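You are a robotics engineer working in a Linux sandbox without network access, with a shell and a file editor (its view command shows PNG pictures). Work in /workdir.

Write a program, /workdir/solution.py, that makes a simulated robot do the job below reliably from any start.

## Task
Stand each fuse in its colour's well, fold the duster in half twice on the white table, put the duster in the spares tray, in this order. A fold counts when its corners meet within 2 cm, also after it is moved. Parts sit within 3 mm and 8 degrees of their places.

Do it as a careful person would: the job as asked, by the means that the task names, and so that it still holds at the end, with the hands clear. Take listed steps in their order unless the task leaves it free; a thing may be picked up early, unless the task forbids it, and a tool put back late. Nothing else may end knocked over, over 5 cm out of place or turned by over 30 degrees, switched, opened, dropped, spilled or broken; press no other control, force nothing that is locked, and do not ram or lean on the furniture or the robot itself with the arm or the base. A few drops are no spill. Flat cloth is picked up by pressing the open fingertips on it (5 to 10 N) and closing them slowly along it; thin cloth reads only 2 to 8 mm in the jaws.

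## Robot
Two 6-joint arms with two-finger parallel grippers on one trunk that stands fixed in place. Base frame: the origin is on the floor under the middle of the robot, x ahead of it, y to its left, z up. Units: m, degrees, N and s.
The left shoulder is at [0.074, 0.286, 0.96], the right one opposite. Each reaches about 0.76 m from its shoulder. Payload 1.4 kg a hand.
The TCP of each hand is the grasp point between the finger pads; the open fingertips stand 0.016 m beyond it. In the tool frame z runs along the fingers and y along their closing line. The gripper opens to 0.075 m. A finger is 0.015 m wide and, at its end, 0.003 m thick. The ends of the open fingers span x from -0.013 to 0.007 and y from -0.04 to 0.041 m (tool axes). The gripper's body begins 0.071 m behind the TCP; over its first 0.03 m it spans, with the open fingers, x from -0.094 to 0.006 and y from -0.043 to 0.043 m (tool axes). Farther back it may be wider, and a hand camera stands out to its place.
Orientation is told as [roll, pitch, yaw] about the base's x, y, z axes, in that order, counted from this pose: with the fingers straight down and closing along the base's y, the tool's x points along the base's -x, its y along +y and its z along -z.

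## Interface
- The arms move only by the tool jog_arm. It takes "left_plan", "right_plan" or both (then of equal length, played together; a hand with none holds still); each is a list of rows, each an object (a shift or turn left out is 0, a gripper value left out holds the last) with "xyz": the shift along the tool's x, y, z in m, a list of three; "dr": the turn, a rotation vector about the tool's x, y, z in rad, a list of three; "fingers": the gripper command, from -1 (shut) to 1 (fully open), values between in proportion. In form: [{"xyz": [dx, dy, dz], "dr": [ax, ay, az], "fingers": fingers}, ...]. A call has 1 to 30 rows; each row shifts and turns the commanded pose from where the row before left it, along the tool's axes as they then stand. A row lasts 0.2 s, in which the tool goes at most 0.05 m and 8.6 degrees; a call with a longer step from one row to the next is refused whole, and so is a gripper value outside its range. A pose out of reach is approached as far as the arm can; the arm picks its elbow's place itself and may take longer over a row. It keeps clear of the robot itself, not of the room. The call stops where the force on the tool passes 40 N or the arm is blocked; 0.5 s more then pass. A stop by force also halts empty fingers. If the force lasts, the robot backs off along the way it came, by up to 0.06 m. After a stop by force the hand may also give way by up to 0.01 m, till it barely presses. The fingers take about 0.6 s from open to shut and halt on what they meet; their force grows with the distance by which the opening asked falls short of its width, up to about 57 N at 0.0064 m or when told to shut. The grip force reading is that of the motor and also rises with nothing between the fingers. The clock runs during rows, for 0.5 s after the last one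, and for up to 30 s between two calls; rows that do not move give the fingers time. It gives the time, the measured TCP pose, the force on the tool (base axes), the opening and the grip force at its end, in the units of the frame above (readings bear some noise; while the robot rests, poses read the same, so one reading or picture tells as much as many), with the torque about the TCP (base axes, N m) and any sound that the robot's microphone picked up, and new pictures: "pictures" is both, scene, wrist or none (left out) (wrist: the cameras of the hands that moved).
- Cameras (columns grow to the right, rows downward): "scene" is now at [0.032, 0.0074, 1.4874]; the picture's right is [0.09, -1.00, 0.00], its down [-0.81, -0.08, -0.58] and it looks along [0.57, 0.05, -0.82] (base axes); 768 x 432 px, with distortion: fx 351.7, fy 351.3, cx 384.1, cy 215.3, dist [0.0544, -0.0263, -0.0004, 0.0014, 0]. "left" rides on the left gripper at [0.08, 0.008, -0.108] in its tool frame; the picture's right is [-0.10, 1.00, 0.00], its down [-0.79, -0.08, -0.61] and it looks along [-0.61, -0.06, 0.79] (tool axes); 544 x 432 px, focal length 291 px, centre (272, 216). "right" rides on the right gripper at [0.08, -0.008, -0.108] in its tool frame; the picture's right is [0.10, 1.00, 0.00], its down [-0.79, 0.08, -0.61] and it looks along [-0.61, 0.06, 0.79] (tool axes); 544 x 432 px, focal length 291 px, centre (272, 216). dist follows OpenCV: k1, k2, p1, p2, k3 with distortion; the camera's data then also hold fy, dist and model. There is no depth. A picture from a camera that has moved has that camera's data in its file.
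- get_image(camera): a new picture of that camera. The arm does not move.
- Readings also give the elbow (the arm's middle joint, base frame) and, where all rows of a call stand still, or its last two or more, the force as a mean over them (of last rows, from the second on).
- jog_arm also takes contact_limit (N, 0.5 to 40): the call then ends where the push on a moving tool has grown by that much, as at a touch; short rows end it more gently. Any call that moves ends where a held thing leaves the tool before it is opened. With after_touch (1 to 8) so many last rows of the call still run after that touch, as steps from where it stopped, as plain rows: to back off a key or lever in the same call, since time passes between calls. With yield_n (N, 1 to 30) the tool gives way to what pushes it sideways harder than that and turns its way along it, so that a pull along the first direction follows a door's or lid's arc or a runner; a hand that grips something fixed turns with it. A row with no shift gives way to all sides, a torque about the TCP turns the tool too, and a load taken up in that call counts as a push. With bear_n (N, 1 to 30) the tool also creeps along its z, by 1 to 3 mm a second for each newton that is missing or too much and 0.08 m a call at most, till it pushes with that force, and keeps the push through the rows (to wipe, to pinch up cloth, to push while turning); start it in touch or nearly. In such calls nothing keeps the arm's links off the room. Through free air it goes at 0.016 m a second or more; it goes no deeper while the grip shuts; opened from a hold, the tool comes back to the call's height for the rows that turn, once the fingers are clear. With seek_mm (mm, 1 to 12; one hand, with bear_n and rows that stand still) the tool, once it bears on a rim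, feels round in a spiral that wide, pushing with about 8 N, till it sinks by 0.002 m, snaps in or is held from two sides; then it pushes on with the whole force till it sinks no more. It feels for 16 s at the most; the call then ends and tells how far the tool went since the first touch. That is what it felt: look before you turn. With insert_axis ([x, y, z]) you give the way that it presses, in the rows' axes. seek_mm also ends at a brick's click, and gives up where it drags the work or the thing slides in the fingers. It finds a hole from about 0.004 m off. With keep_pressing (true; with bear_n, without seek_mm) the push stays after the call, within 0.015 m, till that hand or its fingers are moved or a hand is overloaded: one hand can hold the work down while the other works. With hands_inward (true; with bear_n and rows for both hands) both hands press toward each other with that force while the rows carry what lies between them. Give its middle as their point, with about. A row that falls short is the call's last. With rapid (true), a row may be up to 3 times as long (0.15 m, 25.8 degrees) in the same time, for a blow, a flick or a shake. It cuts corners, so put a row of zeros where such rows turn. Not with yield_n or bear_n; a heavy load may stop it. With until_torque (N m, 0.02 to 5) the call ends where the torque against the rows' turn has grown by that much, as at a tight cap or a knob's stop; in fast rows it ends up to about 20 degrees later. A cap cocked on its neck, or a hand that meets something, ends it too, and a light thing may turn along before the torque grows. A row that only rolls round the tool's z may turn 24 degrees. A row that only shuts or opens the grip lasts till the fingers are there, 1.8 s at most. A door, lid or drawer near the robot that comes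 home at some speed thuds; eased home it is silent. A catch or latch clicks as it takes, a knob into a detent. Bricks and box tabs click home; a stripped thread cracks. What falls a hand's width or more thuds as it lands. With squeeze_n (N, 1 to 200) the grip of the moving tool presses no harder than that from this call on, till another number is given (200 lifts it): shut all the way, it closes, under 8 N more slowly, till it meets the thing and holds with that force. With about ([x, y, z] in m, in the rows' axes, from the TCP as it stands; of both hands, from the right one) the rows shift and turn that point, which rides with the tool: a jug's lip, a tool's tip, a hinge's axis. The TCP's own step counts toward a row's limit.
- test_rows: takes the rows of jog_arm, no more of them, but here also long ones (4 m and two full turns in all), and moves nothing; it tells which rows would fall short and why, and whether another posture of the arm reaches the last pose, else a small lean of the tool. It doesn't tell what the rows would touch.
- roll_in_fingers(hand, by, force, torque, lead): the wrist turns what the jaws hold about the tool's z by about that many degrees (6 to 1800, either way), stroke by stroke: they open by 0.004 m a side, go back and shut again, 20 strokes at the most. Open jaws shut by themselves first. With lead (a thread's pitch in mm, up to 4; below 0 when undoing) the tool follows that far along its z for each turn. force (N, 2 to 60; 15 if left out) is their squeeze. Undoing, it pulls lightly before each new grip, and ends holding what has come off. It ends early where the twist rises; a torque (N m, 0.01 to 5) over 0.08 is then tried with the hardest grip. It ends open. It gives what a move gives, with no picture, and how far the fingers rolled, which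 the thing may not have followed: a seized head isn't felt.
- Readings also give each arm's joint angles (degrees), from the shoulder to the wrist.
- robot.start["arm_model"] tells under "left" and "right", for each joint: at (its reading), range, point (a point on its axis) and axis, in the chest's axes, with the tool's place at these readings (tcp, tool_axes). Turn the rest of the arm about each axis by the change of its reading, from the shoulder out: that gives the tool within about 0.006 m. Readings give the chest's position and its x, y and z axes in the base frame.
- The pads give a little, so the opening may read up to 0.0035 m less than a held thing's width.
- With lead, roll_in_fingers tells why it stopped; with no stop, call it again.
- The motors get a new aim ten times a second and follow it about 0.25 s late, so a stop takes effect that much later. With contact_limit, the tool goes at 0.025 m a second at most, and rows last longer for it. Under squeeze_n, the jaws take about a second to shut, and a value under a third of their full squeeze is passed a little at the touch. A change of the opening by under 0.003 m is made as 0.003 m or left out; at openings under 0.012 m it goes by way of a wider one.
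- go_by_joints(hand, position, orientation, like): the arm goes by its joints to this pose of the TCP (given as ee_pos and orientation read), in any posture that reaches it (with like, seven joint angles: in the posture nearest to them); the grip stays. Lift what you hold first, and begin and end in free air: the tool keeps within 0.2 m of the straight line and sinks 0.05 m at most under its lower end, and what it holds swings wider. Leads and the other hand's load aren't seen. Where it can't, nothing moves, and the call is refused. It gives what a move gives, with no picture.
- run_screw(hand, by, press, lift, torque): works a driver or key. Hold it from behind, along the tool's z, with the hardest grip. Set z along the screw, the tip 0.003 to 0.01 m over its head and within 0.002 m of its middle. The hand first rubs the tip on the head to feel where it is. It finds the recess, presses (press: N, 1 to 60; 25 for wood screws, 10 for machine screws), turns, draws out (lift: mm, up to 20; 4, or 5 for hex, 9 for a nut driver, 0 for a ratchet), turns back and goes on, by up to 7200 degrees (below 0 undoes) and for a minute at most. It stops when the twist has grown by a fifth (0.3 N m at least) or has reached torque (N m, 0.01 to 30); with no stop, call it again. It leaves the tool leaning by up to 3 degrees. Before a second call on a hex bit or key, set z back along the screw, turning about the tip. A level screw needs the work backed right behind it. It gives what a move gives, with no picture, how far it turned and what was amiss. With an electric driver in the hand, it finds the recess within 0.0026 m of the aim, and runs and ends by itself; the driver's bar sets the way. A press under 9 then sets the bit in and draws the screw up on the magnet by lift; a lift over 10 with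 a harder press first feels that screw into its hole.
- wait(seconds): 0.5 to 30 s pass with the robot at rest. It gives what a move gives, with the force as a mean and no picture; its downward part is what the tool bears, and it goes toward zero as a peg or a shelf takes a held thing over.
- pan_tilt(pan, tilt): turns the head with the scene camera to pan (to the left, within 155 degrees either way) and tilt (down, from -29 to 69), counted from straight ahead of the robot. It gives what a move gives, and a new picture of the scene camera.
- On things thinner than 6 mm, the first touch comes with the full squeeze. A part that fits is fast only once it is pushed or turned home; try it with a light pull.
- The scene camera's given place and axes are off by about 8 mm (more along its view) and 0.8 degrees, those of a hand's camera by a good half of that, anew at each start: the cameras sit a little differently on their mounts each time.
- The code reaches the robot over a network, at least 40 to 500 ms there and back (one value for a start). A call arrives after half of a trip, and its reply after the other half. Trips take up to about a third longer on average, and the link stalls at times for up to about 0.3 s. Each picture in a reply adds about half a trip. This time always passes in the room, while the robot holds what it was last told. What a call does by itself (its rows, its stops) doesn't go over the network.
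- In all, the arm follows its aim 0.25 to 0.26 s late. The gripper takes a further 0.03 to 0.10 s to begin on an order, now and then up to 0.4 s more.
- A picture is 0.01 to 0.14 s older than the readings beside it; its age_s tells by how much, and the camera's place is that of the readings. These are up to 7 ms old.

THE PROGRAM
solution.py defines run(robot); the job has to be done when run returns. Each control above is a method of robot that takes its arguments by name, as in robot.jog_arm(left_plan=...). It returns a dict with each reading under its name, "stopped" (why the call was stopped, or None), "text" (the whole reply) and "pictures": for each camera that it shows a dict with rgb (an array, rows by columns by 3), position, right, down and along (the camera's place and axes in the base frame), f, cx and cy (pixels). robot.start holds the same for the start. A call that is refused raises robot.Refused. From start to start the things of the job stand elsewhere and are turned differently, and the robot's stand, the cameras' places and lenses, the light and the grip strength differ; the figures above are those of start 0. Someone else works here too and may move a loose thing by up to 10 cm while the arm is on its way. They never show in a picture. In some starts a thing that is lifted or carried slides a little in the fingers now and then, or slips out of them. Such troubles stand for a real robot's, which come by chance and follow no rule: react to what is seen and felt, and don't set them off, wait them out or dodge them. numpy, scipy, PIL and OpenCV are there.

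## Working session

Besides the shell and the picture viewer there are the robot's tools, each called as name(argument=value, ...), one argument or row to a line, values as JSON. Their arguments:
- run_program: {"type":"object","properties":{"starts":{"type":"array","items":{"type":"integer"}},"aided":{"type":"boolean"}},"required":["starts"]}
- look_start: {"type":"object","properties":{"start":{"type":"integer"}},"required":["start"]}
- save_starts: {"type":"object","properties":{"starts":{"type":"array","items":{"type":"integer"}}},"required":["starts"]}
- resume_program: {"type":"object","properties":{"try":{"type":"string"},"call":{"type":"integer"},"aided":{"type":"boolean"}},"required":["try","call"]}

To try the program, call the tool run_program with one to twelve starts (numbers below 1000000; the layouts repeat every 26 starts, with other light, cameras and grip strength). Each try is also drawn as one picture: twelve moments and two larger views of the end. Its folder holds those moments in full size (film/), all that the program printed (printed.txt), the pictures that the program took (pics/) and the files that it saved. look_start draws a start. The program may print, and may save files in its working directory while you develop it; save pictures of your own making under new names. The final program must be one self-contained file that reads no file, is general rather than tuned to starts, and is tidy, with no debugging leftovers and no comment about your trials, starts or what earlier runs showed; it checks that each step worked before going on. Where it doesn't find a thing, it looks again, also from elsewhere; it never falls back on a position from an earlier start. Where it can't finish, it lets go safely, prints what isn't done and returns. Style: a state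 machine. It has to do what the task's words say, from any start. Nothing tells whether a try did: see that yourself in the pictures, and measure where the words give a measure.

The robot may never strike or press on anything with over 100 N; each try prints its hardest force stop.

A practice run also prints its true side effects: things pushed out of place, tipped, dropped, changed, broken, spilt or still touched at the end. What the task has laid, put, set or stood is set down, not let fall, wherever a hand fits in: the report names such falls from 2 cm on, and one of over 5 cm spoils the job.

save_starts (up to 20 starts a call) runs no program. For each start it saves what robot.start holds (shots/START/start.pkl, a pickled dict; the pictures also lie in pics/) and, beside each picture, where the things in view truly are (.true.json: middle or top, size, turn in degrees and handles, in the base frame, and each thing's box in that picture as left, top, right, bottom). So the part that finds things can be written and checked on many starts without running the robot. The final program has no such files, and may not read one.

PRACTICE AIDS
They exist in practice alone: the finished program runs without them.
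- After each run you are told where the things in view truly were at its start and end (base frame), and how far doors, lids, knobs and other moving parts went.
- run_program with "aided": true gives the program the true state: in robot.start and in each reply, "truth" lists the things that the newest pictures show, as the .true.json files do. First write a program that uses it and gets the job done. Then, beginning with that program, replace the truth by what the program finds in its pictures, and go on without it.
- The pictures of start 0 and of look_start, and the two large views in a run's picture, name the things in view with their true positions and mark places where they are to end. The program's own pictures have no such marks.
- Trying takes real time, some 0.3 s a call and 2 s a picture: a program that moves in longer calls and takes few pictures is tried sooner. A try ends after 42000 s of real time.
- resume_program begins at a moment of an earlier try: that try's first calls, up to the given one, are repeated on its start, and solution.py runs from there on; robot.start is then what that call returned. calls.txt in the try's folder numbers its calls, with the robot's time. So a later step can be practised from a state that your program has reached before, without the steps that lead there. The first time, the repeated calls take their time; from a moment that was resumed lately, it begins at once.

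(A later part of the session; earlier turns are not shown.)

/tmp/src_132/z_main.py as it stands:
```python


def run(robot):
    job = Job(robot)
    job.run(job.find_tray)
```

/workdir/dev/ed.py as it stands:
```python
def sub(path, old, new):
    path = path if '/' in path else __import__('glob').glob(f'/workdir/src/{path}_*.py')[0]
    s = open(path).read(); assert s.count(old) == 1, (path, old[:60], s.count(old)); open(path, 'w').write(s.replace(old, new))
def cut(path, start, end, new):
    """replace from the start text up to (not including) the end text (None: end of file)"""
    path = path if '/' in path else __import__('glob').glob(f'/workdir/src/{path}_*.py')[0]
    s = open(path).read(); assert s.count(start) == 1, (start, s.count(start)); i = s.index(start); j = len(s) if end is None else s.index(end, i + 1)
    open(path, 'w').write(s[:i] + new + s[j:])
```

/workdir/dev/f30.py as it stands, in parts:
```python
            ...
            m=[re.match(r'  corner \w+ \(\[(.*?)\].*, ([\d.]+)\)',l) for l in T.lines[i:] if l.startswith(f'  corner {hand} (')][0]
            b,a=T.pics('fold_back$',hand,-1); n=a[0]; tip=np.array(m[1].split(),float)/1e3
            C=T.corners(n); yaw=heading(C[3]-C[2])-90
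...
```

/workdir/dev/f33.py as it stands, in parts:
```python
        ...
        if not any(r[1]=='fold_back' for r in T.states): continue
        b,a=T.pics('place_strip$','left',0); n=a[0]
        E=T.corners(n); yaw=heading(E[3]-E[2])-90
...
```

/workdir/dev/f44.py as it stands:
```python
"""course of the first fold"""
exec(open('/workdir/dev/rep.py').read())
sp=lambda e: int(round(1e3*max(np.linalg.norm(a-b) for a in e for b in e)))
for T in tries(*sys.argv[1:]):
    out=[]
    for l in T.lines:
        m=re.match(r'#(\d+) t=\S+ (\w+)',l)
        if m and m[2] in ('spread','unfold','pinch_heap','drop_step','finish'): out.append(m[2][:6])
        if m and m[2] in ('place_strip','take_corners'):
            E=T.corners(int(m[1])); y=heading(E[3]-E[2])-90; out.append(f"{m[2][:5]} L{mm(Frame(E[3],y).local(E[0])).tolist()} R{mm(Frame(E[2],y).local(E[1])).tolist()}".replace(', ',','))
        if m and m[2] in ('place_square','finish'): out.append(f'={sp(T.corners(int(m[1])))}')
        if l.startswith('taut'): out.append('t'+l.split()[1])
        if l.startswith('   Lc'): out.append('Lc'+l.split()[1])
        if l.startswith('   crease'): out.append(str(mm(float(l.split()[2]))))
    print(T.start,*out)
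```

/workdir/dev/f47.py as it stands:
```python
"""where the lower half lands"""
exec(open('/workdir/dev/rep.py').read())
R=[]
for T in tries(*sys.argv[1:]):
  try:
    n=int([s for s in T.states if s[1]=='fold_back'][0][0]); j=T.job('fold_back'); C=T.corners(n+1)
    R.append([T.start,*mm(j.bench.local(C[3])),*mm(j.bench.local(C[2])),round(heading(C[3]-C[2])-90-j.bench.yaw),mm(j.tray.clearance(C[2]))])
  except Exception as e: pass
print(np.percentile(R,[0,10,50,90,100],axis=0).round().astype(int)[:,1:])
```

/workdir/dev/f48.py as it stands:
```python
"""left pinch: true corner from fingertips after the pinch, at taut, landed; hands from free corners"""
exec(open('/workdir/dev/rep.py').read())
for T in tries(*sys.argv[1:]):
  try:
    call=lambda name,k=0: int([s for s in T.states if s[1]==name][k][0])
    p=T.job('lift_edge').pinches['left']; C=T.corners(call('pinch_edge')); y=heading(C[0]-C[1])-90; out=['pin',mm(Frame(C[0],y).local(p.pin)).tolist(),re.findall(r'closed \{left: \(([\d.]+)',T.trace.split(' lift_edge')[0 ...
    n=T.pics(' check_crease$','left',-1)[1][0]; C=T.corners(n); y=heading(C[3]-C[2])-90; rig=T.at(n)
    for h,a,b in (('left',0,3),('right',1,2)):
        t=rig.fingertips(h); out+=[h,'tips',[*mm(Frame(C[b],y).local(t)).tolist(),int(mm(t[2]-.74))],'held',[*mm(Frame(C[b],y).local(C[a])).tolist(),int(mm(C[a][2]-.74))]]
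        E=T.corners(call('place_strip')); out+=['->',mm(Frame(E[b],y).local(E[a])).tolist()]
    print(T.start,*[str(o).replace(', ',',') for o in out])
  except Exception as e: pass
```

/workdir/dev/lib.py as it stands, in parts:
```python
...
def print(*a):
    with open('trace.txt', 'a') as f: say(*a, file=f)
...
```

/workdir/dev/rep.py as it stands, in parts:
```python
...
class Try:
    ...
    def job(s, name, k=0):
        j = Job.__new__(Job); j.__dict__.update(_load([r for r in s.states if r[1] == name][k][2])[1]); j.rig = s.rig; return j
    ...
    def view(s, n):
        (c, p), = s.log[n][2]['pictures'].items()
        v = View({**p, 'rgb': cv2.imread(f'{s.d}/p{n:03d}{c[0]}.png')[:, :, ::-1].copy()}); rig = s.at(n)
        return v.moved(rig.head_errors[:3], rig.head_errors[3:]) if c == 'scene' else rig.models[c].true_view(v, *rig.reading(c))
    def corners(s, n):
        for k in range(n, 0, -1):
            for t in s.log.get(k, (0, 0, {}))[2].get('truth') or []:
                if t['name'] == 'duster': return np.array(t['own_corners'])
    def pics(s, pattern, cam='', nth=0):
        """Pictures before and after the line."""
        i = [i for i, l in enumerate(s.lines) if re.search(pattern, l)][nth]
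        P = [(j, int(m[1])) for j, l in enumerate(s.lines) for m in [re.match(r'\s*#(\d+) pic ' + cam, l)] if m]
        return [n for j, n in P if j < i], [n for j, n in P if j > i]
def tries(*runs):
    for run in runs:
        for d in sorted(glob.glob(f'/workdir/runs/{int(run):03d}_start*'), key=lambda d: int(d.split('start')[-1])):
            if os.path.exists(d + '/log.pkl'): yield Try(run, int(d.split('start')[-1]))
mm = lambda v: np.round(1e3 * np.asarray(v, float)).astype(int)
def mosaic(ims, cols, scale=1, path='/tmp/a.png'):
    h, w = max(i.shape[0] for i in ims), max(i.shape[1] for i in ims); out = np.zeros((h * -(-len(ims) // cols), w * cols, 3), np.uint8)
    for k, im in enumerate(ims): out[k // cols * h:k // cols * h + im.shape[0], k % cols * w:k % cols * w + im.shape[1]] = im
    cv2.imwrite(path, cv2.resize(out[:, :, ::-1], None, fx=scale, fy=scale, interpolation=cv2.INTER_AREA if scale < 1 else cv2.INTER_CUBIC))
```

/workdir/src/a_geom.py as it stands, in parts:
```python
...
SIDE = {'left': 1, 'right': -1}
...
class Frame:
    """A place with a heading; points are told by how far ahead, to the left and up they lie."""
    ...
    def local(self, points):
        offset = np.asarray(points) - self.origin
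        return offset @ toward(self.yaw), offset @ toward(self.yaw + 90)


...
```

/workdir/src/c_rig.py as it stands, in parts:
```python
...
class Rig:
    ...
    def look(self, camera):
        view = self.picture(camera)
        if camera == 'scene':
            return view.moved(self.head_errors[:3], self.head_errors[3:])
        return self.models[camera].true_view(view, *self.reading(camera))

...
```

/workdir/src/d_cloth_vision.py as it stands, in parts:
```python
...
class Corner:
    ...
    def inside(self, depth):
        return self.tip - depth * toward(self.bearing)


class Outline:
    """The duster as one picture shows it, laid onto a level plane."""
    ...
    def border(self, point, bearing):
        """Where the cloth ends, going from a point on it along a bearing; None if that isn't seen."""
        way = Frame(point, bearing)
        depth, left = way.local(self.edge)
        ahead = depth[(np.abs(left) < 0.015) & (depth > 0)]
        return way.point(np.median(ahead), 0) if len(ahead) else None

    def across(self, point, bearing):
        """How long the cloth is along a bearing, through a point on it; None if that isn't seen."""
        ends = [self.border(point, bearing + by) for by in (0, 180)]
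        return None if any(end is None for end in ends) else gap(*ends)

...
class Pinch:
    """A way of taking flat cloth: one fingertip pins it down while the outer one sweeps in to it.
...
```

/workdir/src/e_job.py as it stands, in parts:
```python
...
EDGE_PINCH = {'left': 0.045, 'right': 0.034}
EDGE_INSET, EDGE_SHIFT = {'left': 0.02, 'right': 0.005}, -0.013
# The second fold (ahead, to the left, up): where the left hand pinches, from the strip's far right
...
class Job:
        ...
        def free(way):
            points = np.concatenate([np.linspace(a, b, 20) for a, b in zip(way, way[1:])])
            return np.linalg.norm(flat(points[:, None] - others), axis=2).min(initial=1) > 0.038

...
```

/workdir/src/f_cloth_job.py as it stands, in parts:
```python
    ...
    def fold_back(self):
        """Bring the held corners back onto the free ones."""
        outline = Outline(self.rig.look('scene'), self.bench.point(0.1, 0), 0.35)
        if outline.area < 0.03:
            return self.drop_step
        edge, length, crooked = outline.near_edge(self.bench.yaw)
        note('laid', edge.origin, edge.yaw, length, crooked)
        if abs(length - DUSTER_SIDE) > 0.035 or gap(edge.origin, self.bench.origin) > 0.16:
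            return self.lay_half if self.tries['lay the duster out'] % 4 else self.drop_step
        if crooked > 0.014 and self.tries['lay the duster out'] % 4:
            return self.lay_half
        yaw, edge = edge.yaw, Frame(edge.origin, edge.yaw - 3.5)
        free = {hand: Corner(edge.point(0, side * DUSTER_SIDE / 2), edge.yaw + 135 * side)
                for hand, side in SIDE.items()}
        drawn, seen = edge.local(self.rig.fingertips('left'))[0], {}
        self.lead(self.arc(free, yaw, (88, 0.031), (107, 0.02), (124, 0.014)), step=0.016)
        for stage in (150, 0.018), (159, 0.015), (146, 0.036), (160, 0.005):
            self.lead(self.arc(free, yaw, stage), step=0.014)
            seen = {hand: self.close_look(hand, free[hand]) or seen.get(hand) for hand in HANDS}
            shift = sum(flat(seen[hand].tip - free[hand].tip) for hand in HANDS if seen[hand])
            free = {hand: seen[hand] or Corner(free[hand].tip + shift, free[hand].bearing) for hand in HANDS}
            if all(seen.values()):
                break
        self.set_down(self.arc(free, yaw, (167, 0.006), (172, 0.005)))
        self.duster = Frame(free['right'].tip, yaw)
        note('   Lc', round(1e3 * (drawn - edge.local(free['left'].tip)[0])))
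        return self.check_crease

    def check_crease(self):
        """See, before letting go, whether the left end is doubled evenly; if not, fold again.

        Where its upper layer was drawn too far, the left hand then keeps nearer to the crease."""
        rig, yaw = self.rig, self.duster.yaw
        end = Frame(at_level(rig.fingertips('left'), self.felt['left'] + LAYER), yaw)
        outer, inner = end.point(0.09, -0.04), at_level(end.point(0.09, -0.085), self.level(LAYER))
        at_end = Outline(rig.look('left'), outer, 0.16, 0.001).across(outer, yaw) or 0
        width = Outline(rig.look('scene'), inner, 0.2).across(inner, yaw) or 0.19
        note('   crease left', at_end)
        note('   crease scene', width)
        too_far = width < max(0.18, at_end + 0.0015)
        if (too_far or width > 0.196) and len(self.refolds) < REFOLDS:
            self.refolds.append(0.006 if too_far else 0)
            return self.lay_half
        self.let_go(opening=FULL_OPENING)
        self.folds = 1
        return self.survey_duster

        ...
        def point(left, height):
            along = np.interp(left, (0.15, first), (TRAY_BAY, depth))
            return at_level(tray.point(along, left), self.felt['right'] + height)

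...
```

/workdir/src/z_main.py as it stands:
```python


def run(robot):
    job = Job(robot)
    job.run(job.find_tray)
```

run_program(
  starts=[1458,1612,1613,1618,1622,1623,1592,1586,1596,1597,1598,1599],
  aided=true,
)

```text
start 1458: the program ran to its end; ended at 186 s after 104 calls; force stops 0; side effects: none; picture: runs/136_start1458/film.png
truly, at the start (base frame, m): green spare fuse middle [0.388, -0.235, 0.769], turned -63.0 degrees; red spare fuse middle [0.471, -0.045, 0.769], turned -35.0 degrees; blue spare fuse middle [0.535, -0.426, 0.769], turned -95.0 degrees; yellow spare fuse middle [0.379, -0.176, 0.769], turned -88.0 degrees; white spare fuse middle [0.423, -0.347, 0.769], turned -59.0 degrees; duster middle [0.492, 0.272, 0.762], its own corners [[0.421, 0.349, 0.741], [0.42, 0.219, 0.768], [0.487, 0.169, 0.741], [0.581, 0.404, 0.741]], 29% lying open; white table top [0.579, 0.076, 0.74], turned -75.0 degrees; spares tray top [0.653, -0.215, 0.744], turned -75.0 degrees; spares tray middle [0.623, -0.223, 0.755], turned -75.0 degrees
truly, at the end (base frame, m): red spare fuse middle [0.471, -0.045, 0.769], turned -35.0 degrees; blue spare fuse middle [0.535, -0.426, 0.769], turned -95.0 degrees; white spare fuse middle [0.423, -0.347, 0.769], turned -59.0 degrees; duster middle [0.44, 0.284, 0.742], its own corners [[0.31, 0.438, 0.75], [0.403, 0.088, 0.75], [0.404, 0.078, 0.741], [0.315, 0.439, 0.748]], 51% lying open; white table top [0.579, 0.076, 0.74], turned -75.0 degrees; spares tray top [0.653, -0.215, 0.744], turned -75.0 degrees; spares tray middle [0.623, -0.223, 0.755], turned -75.0 degrees
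Not done: stand the fuses in their wells; fold the duster twice; put the duster in the tray

start 1612: the program ran to its end; ended at 184 s after 101 calls; force stops 0; side effects: none; picture: runs/136_start1612/film.png
truly, at the start (base frame, m): green spare fuse middle [0.397, -0.263, 0.769], turned -96.0 degrees; red spare fuse middle [0.496, -0.064, 0.769], turned -45.0 degrees; blue spare fuse middle [0.402, -0.377, 0.769], turned -85.0 degrees; yellow spare fuse middle [0.382, -0.162, 0.769], turned -106.0 degrees; white spare fuse middle [0.405, -0.336, 0.769], turned -78.0 degrees; duster middle [0.502, 0.25, 0.762], its own corners [[0.434, 0.33, 0.741], [0.428, 0.2, 0.768], [0.493, 0.147, 0.741], [0.597, 0.379, 0.741]], 29% lying open; white table top [0.581, 0.05, 0.74], turned -77.0 degrees; spares tray top [0.642, -0.243, 0.744], turned -77.0 degrees; spares tray middle [0.612, -0.25, 0.755], turned -77.0 degrees
truly, at the end (base frame, m): red spare fuse middle [0.496, -0.064, 0.769], turned -45.0 degrees; blue spare fuse middle [0.402, -0.377, 0.769], turned -85.0 degrees; white spare fuse middle [0.405, -0.336, 0.769], turned -78.0 degrees; duster middle [0.439, 0.28, 0.742], its own corners [[0.31, 0.437, 0.749], [0.4, 0.088, 0.751], [0.405, 0.074, 0.741], [0.307, 0.432, 0.741]], 51% lying open; white table top [0.581, 0.05, 0.74], turned -77.0 degrees; spares tray middle [0.612, -0.25, 0.755], turned -77.0 degrees
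Not done: stand the fuses in their wells; fold the duster twice; put the duster in the tray

start 1613: the program ran to its end; ended at 188 s after 101 calls; force stops 0; side effects: none; picture: runs/136_start1613/film.png
truly, at the start (base frame, m): green spare fuse middle [0.306, -0.33, 0.769], turned -76.0 degrees; red spare fuse middle [0.301, -0.127, 0.769], turned -52.0 degrees; blue spare fuse middle [0.342, -0.467, 0.769], turned -68.0 degrees; yellow spare fuse middle [0.304, -0.233, 0.769], turned -93.0 degrees; white spare fuse middle [0.323, -0.42, 0.769], turned -92.0 degrees; duster middle [0.469, 0.184, 0.762], its own corners [[0.407, 0.269, 0.741], [0.392, 0.139, 0.768], [0.453, 0.082, 0.741], [0.573, 0.306, 0.741]], 29% lying open; white table top [0.533, -0.021, 0.74], turned -81.0 degrees; spares tray top [0.574, -0.318, 0.744], turned -81.0 degrees; spares tray middle [0.544, -0.323, 0.755], turned -81.0 degrees
truly, at the end (base frame, m): green spare fuse middle [0.306, -0.33, 0.769], turned -76.0 degrees; red spare fuse middle [0.301, -0.127, 0.769], turned -52.0 degrees; blue spare fuse middle [0.342, -0.467, 0.769], turned -68.0 degrees; white spare fuse middle [0.323, -0.42, 0.769], turned -92.0 degrees; duster middle [0.418, 0.288, 0.742], its own corners [[0.282, 0.445, 0.744], [0.39, 0.088, 0.751], [0.388, 0.082, 0.741], [0.284, 0.44, 0.741]], 51% lying open; spares tray top [0.574, -0.318, 0.744], turned -81.0 degrees
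Not done: stand the fuses in their wells; fold the duster twice; put the duster in the tray

start 1618: the program ran to its end; ended at 241 s after 125 calls; force stops 0; side effects: none; picture: runs/136_start1618/film.png
truly, at the start (base frame, m): green spare fuse middle [0.244, -0.33, 0.769], turned -75.0 degrees; red spare fuse middle [0.279, -0.18, 0.769], turned -113.0 degrees; blue spare fuse middle [0.249, -0.452, 0.769], turned -67.0 degrees; yellow spare fuse middle [0.251, -0.22, 0.769], turned -80.0 degrees; white spare fuse middle [0.25, -0.405, 0.769], turned -85.0 degrees; duster middle [0.451, 0.155, 0.762], its own corners [[0.396, 0.244, 0.741], [0.37, 0.117, 0.768], [0.426, 0.054, 0.741], [0.565, 0.267, 0.741]], 29% lying open; white table top [0.497, -0.055, 0.74], turned -86.0 degrees; spares tray top [0.511, -0.355, 0.744], turned -86.0 degrees; spares tray middle [0.48, -0.357, 0.755], turned -86.0 degrees
truly, at the end (base frame, m): red spare fuse middle [0.279, -0.18, 0.769], turned -113.0 degrees; blue spare fuse middle [0.249, -0.452, 0.769], turned -67.0 degrees; yellow spare fuse middle [0.251, -0.22, 0.769], turned -80.0 degrees; white spare fuse middle [0.25, -0.405, 0.769], turned -85.0 degrees; duster middle [0.425, 0.279, 0.742], its own corners [[0.299, 0.434, 0.76], [0.4, 0.086, 0.746], [0.392, 0.077, 0.741], [0.3, 0.436, 0.754]], 51% lying open; white table top [0.497, -0.055, 0.74], turned -86.0 degrees; spares tray top [0.511, -0.355, 0.744], turned -86.0 degrees
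Not done: stand the fuses in their wells; fold the duster twice; put the duster in the tray

start 1622: the program ran to its end; ended at 219 s after 103 calls; force stops 0; side effects: none; picture: runs/136_start1622/film.png
truly, at the start (base frame, m): green spare fuse middle [0.333, -0.297, 0.769], turned -60.0 degrees; red spare fuse middle [0.296, -0.118, 0.769], turned -77.0 degrees; blue spare fuse middle [0.362, -0.415, 0.769], turned -109.0 degrees; yellow spare fuse middle [0.31, -0.249, 0.769], turned -71.0 degrees; white spare fuse middle [0.34, -0.364, 0.769], turned -54.0 degrees; duster middle [0.413, 0.233, 0.762], its own corners [[0.342, 0.309, 0.741], [0.342, 0.179, 0.768], [0.41, 0.129, 0.741], [0.502, 0.366, 0.741]], 29% lying open; white table top [0.501, 0.037, 0.74], turned -75.0 degrees; spares tray top [0.577, -0.254, 0.744], turned -75.0 degrees; spares tray middle [0.547, -0.262, 0.755], turned -75.0 degrees
truly, at the end (base frame, m): red spare fuse middle [0.296, -0.118, 0.769], turned -77.0 degrees; blue spare fuse middle [0.362, -0.415, 0.769], turned -109.0 degrees; white spare fuse middle [0.34, -0.364, 0.769], turned -54.0 degrees; duster middle [0.412, 0.293, 0.742], its own corners [[0.275, 0.448, 0.743], [0.391, 0.095, 0.751], [0.39, 0.086, 0.741], [0.276, 0.444, 0.741]], 50% lying open; white table top [0.501, 0.037, 0.74], turned -75.0 degrees; spares tray middle [0.547, -0.262, 0.755], turned -75.0 degrees
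Not done: stand the fuses in their wells; fold the duster twice; put the duster in the tray

start 1623: the program ran to its end; ended at 241 s after 117 calls; force stops 0; side effects: none; picture: runs/136_start1623/film.png
truly, at the start (base frame, m): green spare fuse middle [0.34, -0.308, 0.769], turned -90.0 degrees; red spare fuse middle [0.375, -0.114, 0.769], turned -90.0 degrees; blue spare fuse middle [0.396, -0.472, 0.769], turned -76.0 degrees; yellow spare fuse middle [0.33, -0.229, 0.769], turned -88.0 degrees; white spare fuse middle [0.348, -0.383, 0.769], turned -77.0 degrees; duster middle [0.446, 0.207, 0.762], its own corners [[0.376, 0.285, 0.741], [0.373, 0.155, 0.768], [0.44, 0.104, 0.741], [0.538, 0.338, 0.741]], 29% lying open; white table top [0.529, 0.009, 0.74], turned -76.0 degrees; spares tray top [0.597, -0.283, 0.744], turned -76.0 degrees; spares tray middle [0.567, -0.291, 0.755], turned -76.0 degrees
truly, at the end (base frame, m): green spare fuse middle [0.34, -0.308, 0.769], turned -90.0 degrees; blue spare fuse middle [0.396, -0.472, 0.769], turned -76.0 degrees; white spare fuse middle [0.348, -0.383, 0.769], turned -77.0 degrees; duster middle [0.415, 0.294, 0.742], its own corners [[0.285, 0.451, 0.757], [0.386, 0.097, 0.751], [0.385, 0.088, 0.741], [0.283, 0.447, 0.748]], 51% lying open; spares tray top [0.597, -0.283, 0.744], turned -76.0 degrees; spares tray middle [0.567, -0.291, 0.755], turned -76.0 degrees
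Not done: stand the fuses in their wells; fold the duster twice; put the duster in the tray

start 1592: the program ran to its end; ended at 208 s after 109 calls; force stops 0; side effects: none; picture: runs/136_start1592/film.png
truly, at the start (base frame, m): green spare fuse middle [0.244, -0.33, 0.769], turned -75.0 degrees; red spare fuse middle [0.279, -0.18, 0.769], turned -113.0 degrees; blue spare fuse middle [0.249, -0.452, 0.769], turned -67.0 degrees; yellow spare fuse middle [0.251, -0.22, 0.769], turned -80.0 degrees; white spare fuse middle [0.25, -0.405, 0.769], turned -85.0 degrees; duster middle [0.451, 0.155, 0.762], its own corners [[0.396, 0.244, 0.741], [0.37, 0.117, 0.768], [0.426, 0.054, 0.741], [0.565, 0.267, 0.741]], 29% lying open; white table top [0.497, -0.055, 0.74], turned -86.0 degrees; spares tray top [0.511, -0.355, 0.744], turned -86.0 degrees; spares tray middle [0.48, -0.357, 0.755], turned -86.0 degrees
truly, at the end (base frame, m): red spare fuse middle [0.279, -0.18, 0.769], turned -113.0 degrees; blue spare fuse middle [0.249, -0.452, 0.769], turned -67.0 degrees; yellow spare fuse middle [0.251, -0.22, 0.769], turned -80.0 degrees; white spare fuse middle [0.25, -0.405, 0.769], turned -85.0 degrees; duster middle [0.431, 0.281, 0.742], its own corners [[0.306, 0.439, 0.744], [0.392, 0.088, 0.75], [0.382, 0.086, 0.741], [0.307, 0.442, 0.741]], 51% lying open; spares tray top [0.511, -0.355, 0.744], turned -86.0 degrees
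Not done: stand the fuses in their wells; fold the duster twice; put the duster in the tray

start 1586: the program ran to its end; ended at 207 s after 104 calls; force stops 0; side effects: none; picture: runs/136_start1586/film.png
truly, at the start (base frame, m): green spare fuse middle [0.397, -0.263, 0.769], turned -96.0 degrees; red spare fuse middle [0.496, -0.064, 0.769], turned -45.0 degrees; blue spare fuse middle [0.402, -0.377, 0.769], turned -85.0 degrees; yellow spare fuse middle [0.382, -0.162, 0.769], turned -106.0 degrees; white spare fuse middle [0.405, -0.336, 0.769], turned -78.0 degrees; duster middle [0.502, 0.25, 0.762], its own corners [[0.434, 0.33, 0.741], [0.428, 0.2, 0.768], [0.493, 0.147, 0.741], [0.597, 0.379, 0.741]], 29% lying open; white table top [0.581, 0.05, 0.74], turned -77.0 degrees; spares tray top [0.642, -0.243, 0.744], turned -77.0 degrees
truly, at the end (base frame, m): red spare fuse middle [0.496, -0.064, 0.769], turned -45.0 degrees; blue spare fuse middle [0.402, -0.377, 0.769], turned -85.0 degrees; white spare fuse middle [0.405, -0.336, 0.769], turned -78.0 degrees; duster middle [0.431, 0.28, 0.742], its own corners [[0.312, 0.431, 0.769], [0.401, 0.084, 0.75], [0.404, 0.073, 0.741], [0.294, 0.429, 0.741]], 51% lying open; white table top [0.581, 0.05, 0.74], turned -77.0 degrees; spares tray middle [0.612, -0.25, 0.755], turned -77.0 degrees
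Not done: stand the fuses in their wells; fold the duster twice; put the duster in the tray

start 1596: the program ran to its end; ended at 227 s after 103 calls; force stops 0; side effects: none; picture: runs/136_start1596/film.png
truly, at the start (base frame, m): green spare fuse middle [0.333, -0.297, 0.769], turned -60.0 degrees; red spare fuse middle [0.296, -0.118, 0.769], turned -77.0 degrees; blue spare fuse middle [0.362, -0.415, 0.769], turned -109.0 degrees; yellow spare fuse middle [0.31, -0.249, 0.769], turned -71.0 degrees; white spare fuse middle [0.34, -0.364, 0.769], turned -54.0 degrees; duster middle [0.413, 0.233, 0.762], its own corners [[0.342, 0.309, 0.741], [0.342, 0.179, 0.768], [0.41, 0.129, 0.741], [0.502, 0.366, 0.741]], 29% lying open; white table top [0.501, 0.037, 0.74], turned -75.0 degrees; spares tray top [0.577, -0.254, 0.744], turned -75.0 degrees; spares tray middle [0.547, -0.262, 0.755], turned -75.0 degrees
truly, at the end (base frame, m): red spare fuse middle [0.296, -0.118, 0.769], turned -77.0 degrees; blue spare fuse middle [0.362, -0.415, 0.769], turned -109.0 degrees; white spare fuse middle [0.34, -0.364, 0.769], turned -54.0 degrees; duster middle [0.411, 0.299, 0.742], its own corners [[0.287, 0.441, 0.771], [0.389, 0.101, 0.749], [0.394, 0.091, 0.741], [0.27, 0.443, 0.741]], 51% lying open; white table top [0.501, 0.037, 0.74], turned -75.0 degrees; spares tray middle [0.547, -0.262, 0.755], turned -75.0 degrees
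Not done: stand the fuses in their wells; fold the duster twice; put the duster in the tray

start 1597: the program ran to its end; ended at 270 s after 151 calls; force stops 0; side effects: none; picture: runs/136_start1597/film.png
truly, at the start (base frame, m): green spare fuse middle [0.34, -0.308, 0.769], turned -90.0 degrees; red spare fuse middle [0.375, -0.114, 0.769], turned -90.0 degrees; blue spare fuse middle [0.396, -0.472, 0.769], turned -76.0 degrees; yellow spare fuse middle [0.33, -0.229, 0.769], turned -88.0 degrees; white spare fuse middle [0.348, -0.383, 0.769], turned -77.0 degrees; duster middle [0.446, 0.207, 0.762], its own corners [[0.376, 0.285, 0.741], [0.373, 0.155, 0.768], [0.44, 0.104, 0.741], [0.538, 0.338, 0.741]], 29% lying open; white table top [0.529, 0.009, 0.74], turned -76.0 degrees; spares tray top [0.597, -0.283, 0.744], turned -76.0 degrees; spares tray middle [0.567, -0.291, 0.755], turned -76.0 degrees
truly, at the end (base frame, m): green spare fuse middle [0.34, -0.308, 0.769], turned -90.0 degrees; red spare fuse middle [0.375, -0.114, 0.769], turned -90.0 degrees; blue spare fuse middle [0.396, -0.472, 0.769], turned -76.0 degrees; yellow spare fuse middle [0.33, -0.229, 0.769], turned -88.0 degrees; white spare fuse middle [0.348, -0.383, 0.769], turned -77.0 degrees; duster middle [0.482, 0.239, 0.742], its own corners [[0.294, 0.427, 0.741], [0.308, 0.058, 0.742], [0.67, 0.055, 0.745], [0.666, 0.402, 0.741]], 95% lying open; white table top [0.529, 0.009, 0.74], turned -76.0 degrees; spares tray top [0.597, -0.283, 0.744], turned -76.0 degrees; spares tray middle [0.567, -0.291, 0.755], turned -76.0 degrees
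Stopped: could not make the first fold
Not done: stand the fuses in their wells; fold the duster twice; put the duster in the tray

start 1598: the program ran to its end; ended at 251 s after 146 calls; force stops 0; side effects: none; picture: runs/136_start1598/film.png
truly, at the start (base frame, m): green spare fuse middle [0.278, -0.248, 0.769], turned -93.0 degrees; red spare fuse middle [0.289, -0.133, 0.769], turned -97.0 degrees; blue spare fuse middle [0.327, -0.425, 0.769], turned -71.0 degrees; yellow spare fuse middle [0.294, -0.201, 0.769], turned -89.0 degrees; white spare fuse middle [0.289, -0.311, 0.769], turned -88.0 degrees; duster middle [0.431, 0.251, 0.762], its own corners [[0.367, 0.334, 0.741], [0.355, 0.205, 0.768], [0.417, 0.148, 0.741], [0.533, 0.374, 0.741]], 29% lying open; white table top [0.499, 0.047, 0.74], turned -80.0 degrees; spares tray top [0.545, -0.249, 0.744], turned -80.0 degrees; spares tray middle [0.514, -0.254, 0.755], turned -80.0 degrees
truly, at the end (base frame, m): red spare fuse middle [0.289, -0.133, 0.769], turned -97.0 degrees; blue spare fuse middle [0.327, -0.425, 0.769], turned -71.0 degrees; yellow spare fuse middle [0.294, -0.201, 0.769], turned -89.0 degrees; duster middle [0.432, 0.282, 0.742], its own corners [[0.298, 0.431, 0.749], [0.419, 0.083, 0.752], [0.402, 0.076, 0.741], [0.294, 0.431, 0.744]], 51% lying open; white table top [0.499, 0.047, 0.74], turned -80.0 degrees; spares tray middle [0.514, -0.254, 0.755], turned -80.0 degrees
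Not done: stand the fuses in their wells; fold the duster twice; put the duster in the tray

start 1599: the program ran to its end; ended at 257 s after 117 calls; force stops 0; side effects: none; picture: runs/136_start1599/film.png
truly, at the start (base frame, m): green spare fuse middle [0.347, -0.313, 0.769], turned -78.0 degrees; red spare fuse middle [0.381, -0.116, 0.769], turned -55.0 degrees; blue spare fuse middle [0.384, -0.422, 0.769], turned -68.0 degrees; yellow spare fuse middle [0.3, -0.123, 0.769], turned -52.0 degrees; white spare fuse middle [0.33, -0.269, 0.769], turned -44.0 degrees; duster middle [0.439, 0.206, 0.762], its own corners [[0.367, 0.283, 0.741], [0.368, 0.153, 0.768], [0.435, 0.103, 0.741], [0.528, 0.339, 0.741]], 29% lying open; white table top [0.527, 0.011, 0.74], turned -75.0 degrees; spares tray top [0.603, -0.28, 0.744], turned -75.0 degrees; spares tray middle [0.573, -0.288, 0.755], turned -75.0 degrees
truly, at the end (base frame, m): red spare fuse middle [0.381, -0.116, 0.769], turned -55.0 degrees; blue spare fuse middle [0.384, -0.422, 0.769], turned -68.0 degrees; yellow spare fuse middle [0.3, -0.123, 0.769], turned -52.0 degrees; duster middle [0.433, 0.274, 0.742], its own corners [[0.308, 0.433, 0.748], [0.394, 0.079, 0.751], [0.394, 0.07, 0.741], [0.307, 0.434, 0.741]], 51% lying open; white table top [0.527, 0.011, 0.74], turned -75.0 degrees; spares tray middle [0.573, -0.288, 0.755], turned -75.0 degrees
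Not done: stand the fuses in their wells; fold the duster twice; put the duster in the tray
```

```bash
cd /workdir; R=$(ls runs | tail -1 | cut -c1-3); python dev/f44.py $R; python dev/f47.py $R; python dev/f48.py $R
```

```text
1458 pinch_ spread t342 Lc197 177 188 place L[-5,-1] R[2,10]
1586 pinch_ spread t347 Lc219 176 189 place L[18,-6] R[5,7]
1592 pinch_ spread t367 Lc242 147 188 place L[-2,0] R[12,-1]
1596 pinch_ spread t345 Lc205 122 184 place L[17,-8] R[1,11]
1597 pinch_ spread drop_s drop_s drop_s drop_s drop_s drop_s drop_s drop_s drop_s
1598 pinch_ spread t349 Lc212 193 188 t349 Lc225 194 187 t350 Lc225 187 188 t350 Lc220 186 188 place L[14,-9] R[20,1]
1599 pinch_ spread t348 Lc201 171 172 t348 Lc210 178 183 place L[4,-7] R[4,8]
1612 pinch_ spread t342 Lc194 175 186 place L[5,4] R[0,16]
1613 pinch_ spread t356 Lc253 177 190 place L[-1,7] R[6,2]
1618 pinch_ spread spread t362 t361 t361 t361 Lc231 181 188 place L[-1,-2] R[12,0]
1622 pinch_ spread t346 Lc201 176 186 place L[2,2] R[5,7]
1623 pinch_ spread t347 t348 t349 t349 Lc227 182 192 place L[4,4] R[5,7]
[[   6  144    6 -220   -5  103]
 [  18  160   12 -203   -3  138]
 [  50  174   46 -192   -1  188]
 [  79  193   69 -175    0  216]
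 [  80  208   75 -159    4  221]]
1458 pin [22,-25] 1.6 left tips [13,-13,20] held [30,-17,45] -> [-5,-1] right tips [17,14,15] held [29,22,44] -> [2,10]
1586 pin [28,-21] 1.8 left tips [21,-9,25] held [33,-13,45] -> [18,-6] right tips [16,13,22] held [27,17,44] -> [5,7]
1592 pin [30,-16] 1.5 left tips [19,4,23] held [30,-4,41] -> [-2,0] right tips [35,9,25] held [37,5,40] -> [12,-1]
1596 pin [52,-34] 1.8 left tips [46,-22,23] held [35,-19,48] -> [17,-8] right tips [29,6,23] held [29,15,41] -> [1,11]
1598 pin [35,-23] 1.7 left tips [41,-8,28] held [48,-2,38] -> [14,-9] right tips [28,11,34] held [45,9,45] -> [20,1]
1599 pin [24,-21] 1.7 left tips [27,-10,22] held [39,-20,46] -> [4,-7] right tips [23,18,22] held [29,15,43] -> [4,8]
1612 pin [17,-31] 1.7 left tips [18,-12,22] held [33,-19,44] -> [5,4] right tips [21,18,23] held [33,21,46] -> [0,16]
1613 pin [40,-34] 1.7 left tips [35,-8,21] held [36,3,39] -> [-1,7] right tips [18,6,24] held [20,7,35] -> [6,2]
1618 pin [30,-18] 1.6 left tips [17,9,22] held [27,3,40] -> [-1,-2] right tips [24,12,25] held [27,7,34] -> [12,0]
1622 pin [47,-35] 2 left tips [44,-19,19] held [36,-14,44] -> [2,2] right tips [26,7,19] held [27,13,34] -> [5,7]
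1623 pin [39,-36] 1.8 left tips [32,-9,23] held [31,9,40] -> [3,4] right tips [22,6,29] held [25,14,34] -> [5,7]
```

```bash
cd /workdir && grep -E "closed|corner" runs/136_start1597/trace.txt | head -12 | cut -c1-150; cat > /tmp/v.py <<'E'
exec(open('/workdir/dev/rep.py').read())
ims=[]
T=Try(136,1597); a=T.pics(' pinch_edge$')
for n in (a[0][-1],*a[1][:3]): ims.append(np.ascontiguousarray(T.view(n).rgb[:,:544]))
for s in (1586,1596,1623,1618):
    T=Try(136,s); P=T.pics(' place_strip$','left')[1]
    for n in (T.pics(' fold_back$','scene')[1][0],T.pics(' check_crease$','left',-1)[1][0],P[0],P[2]):
        im=np.ascontiguousarray(T.view(n).rgb[:,:544]); cv2.putText(im,f'{s} {n}',(5,25),0,0.9,(0,0,255),2); ims.append(im)
mosaic(ims,4,0.6)
E
python /tmp/v.py
```

```text
  corner left ([538.5 323.3 737.1], [-6 -4 0], 0, 0.7834)
  corner right ([446.3 94.5 737.1], [7 -0 0], 9, 0.6983)
   closed {left: (2.4, 0, [-3 3 -0]), right: (3.5, 22, [-7 1 -0])}
  corner left ([301.4 418.8 735.7], [-5 -6 0], 0, 0.9321)
  corner right None
  corner left ([299.4 417.9 735.7], [-7 -7 0], 0, 0.939)
  corner right None
  corner left ([301.4 418.9 735.7], [-5 -6 0], 0, 0.9162)
  corner right None
  corner left ([299.4 419.1 735.7], [-7 -5 0], 0, 0.9444)
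  corner right None
  corner left ([301.4 418.8 735.7], [-5 -6 0], 0, 0.9276)
```

View /tmp/a.png

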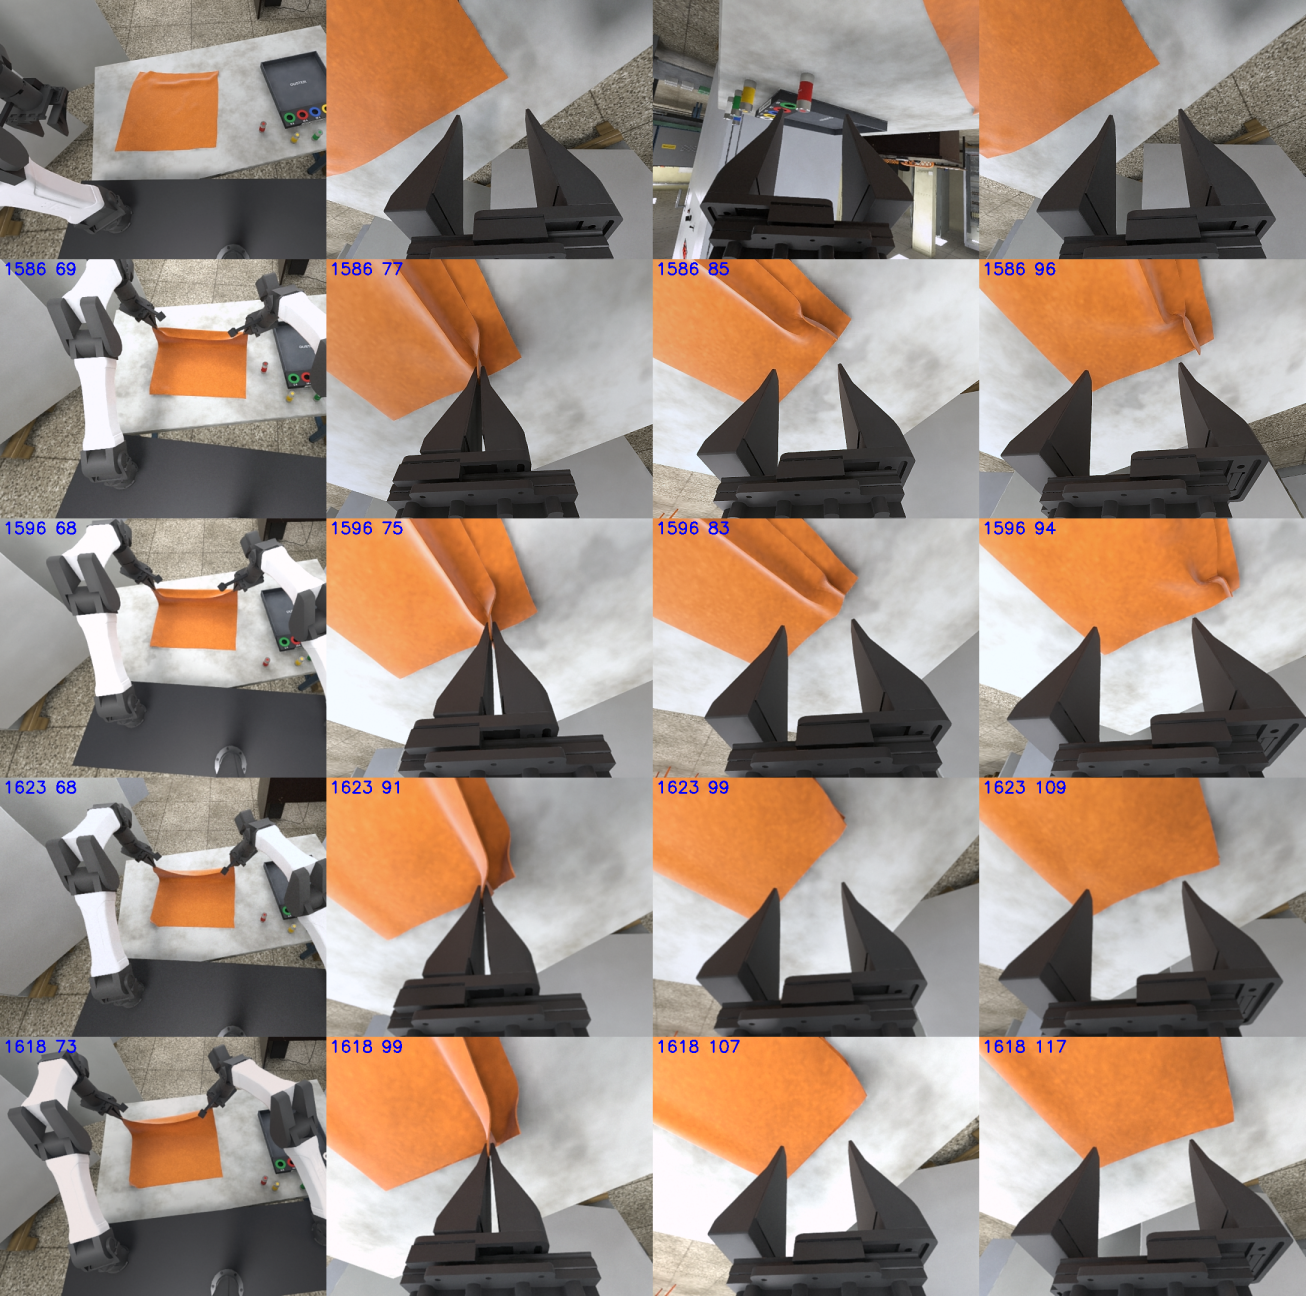

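```bash
cd /workdir && cat > /tmp/v.py <<'E'
exec(open('/workdir/dev/rep.py').read())
R=[]
for T in tries(99,116,120,122,128,132,135,136):
    try: j=T.job('pinch_edge')
    except Exception: continue
    row=[T.start]
    for hand,t in (('right',0),('left',16)):
        c=j.corners[hand]; m=0
        for m in range(0,61,3):
            p=Pinch(hand,c.inside(0.034),c.bearing+t-90*SIDE[hand]+m*SIDE[hand],SIDE[hand])
            if p.lean>10: break
        row+=[*mm(c.tip[:2]),round(c.bearing),m]
    R.append(row)
R=np.array(R); print(len(R)); print(np.percentile(R,[0,5,25,50,95,100],axis=0).round().astype(int)[:,1:]); print(R[np.argsort(R[:,4])[:6]])
E
python /tmp/v.py; grep -n "def reachable" -A32 src/a_geom.py
```

```text
94
[[ 283  -18 -139   12  265  345  131   57]
 [ 302    5 -137   15  280  366  133   60]
 [ 314   20 -135   21  290  386  135   60]
 [ 326   30 -134   24  299  396  136   60]
 [ 372   63 -129   31  327  431  141   60]
 [ 385   71 -127   36  357  446  143   60]]
[[1354  283   65 -139   12  301  434  131   60]
 [1359  305   71 -139   12  322  446  131   60]
 [1560  286   51 -138   12  295  420  132   60]
 [1352  307   66 -137   15  311  430  133   60]
 [1597  307   56 -136   15  307  425  134   60]
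 [1567  298   42 -138   15  302  414  132   60]]
139:def reachable(hand, position, axes, elbow=38):
140-    """Whether the arm takes this pose with its joints off their ends, and clear of its stand."""
141-    q = posture(hand, position, axes)[0]
142-    if not (q[1] < 110 and elbow < q[2] < 166 and abs(q[3]) < 83 and abs(q[4]) < 75
143-            and abs(q[5]) < 112):
144-        return False
145-    body = [CAMERA_IN_TOOL] + [[x, y, -0.085] for x in (-0.075, -0.01) for y in (-0.04, 0.04)]
146-    points = position + np.array(body) @ axes.T
147-    margins = np.array([0.04] + [0.027] * 4)
148-    return bool(np.all((points[:, 0] > STAND_FRONT + margins) | (points[:, 2] > STAND_TOP + 0.03)))
149-
150-
151-def balanced(rgb):
152-    """A picture without its colour cast, which is told from its greyish parts."""
153-    pixels = np.float32(rgb[::4, ::4]).reshape(-1, 3)
154-    high, low = pixels.max(1), pixels.min(1)
155-    grey = np.vstack([pixels[(low > 0.65 * high) & (high > 50) & (high < 250)], np.ones(3)])
156-    gains = np.median(grey.mean(1, keepdims=True) / grey, 0)
157-    return cv2.transform(np.ascontiguousarray(rgb), np.diag(gains))
158-
159-
160-class View:
161-    """A picture with its camera's pose and lens."""
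162-
163-    def __init__(self, picture):
164-        self.rgb, self.edges = balanced(picture['rgb']), None
165-        self.position = np.array(picture['position'], float)
166-        u, _, vt = np.linalg.svd(np.array([picture[k] for k in ('right', 'down', 'along')]).T)
167-        self.axes = u @ vt
168-        self.focal = np.array([picture['f'], picture.get('fy', picture['f'])])
169-        self.centre = np.array([picture['cx'], picture['cy']]) - 0.5
170-        self.dist = np.array(picture.get('dist', np.zeros(5)), float)
171-
```

```bash
cd /workdir && PYTHONPATH=dev python - <<'E'
from ed import *
sub('f',"""        self.duster = Frame(free['right'].tip, yaw)
""","""        self.duster, self.corners = Frame(free['right'].tip, yaw), free
""")
sub('f',"outer, inner = end.point(0.09, -0.04)","outer, inner = end.point(0.09, -0.03)")
sub('f',"""        at_end = Outline(rig.look('left'), outer, 0.16, 0.001).across(outer, yaw) or 0
""","""        crease = Outline(rig.look('left'), outer, 0.16, 0.001).border(outer, yaw)
        at_end = 0 if crease is None else Frame(self.corners['left'].tip, yaw).local(crease)[0]
""")
sub('f',"max(0.18, at_end + 0.0015)","max(0.18, at_end + 0.0065)")
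sub('e',"{'left': 0.02, 'right': 0.005}, -0.013","{'left': 0.025, 'right': 0.007}, -0.014")
E
python dev/build.py extra=w1 && V=0 python dev/mock.py 3 c 2>&1 | tail -2
```

```text
2143 lines
Not done: stand the fuses in their wells
time 6.937546968460083
```

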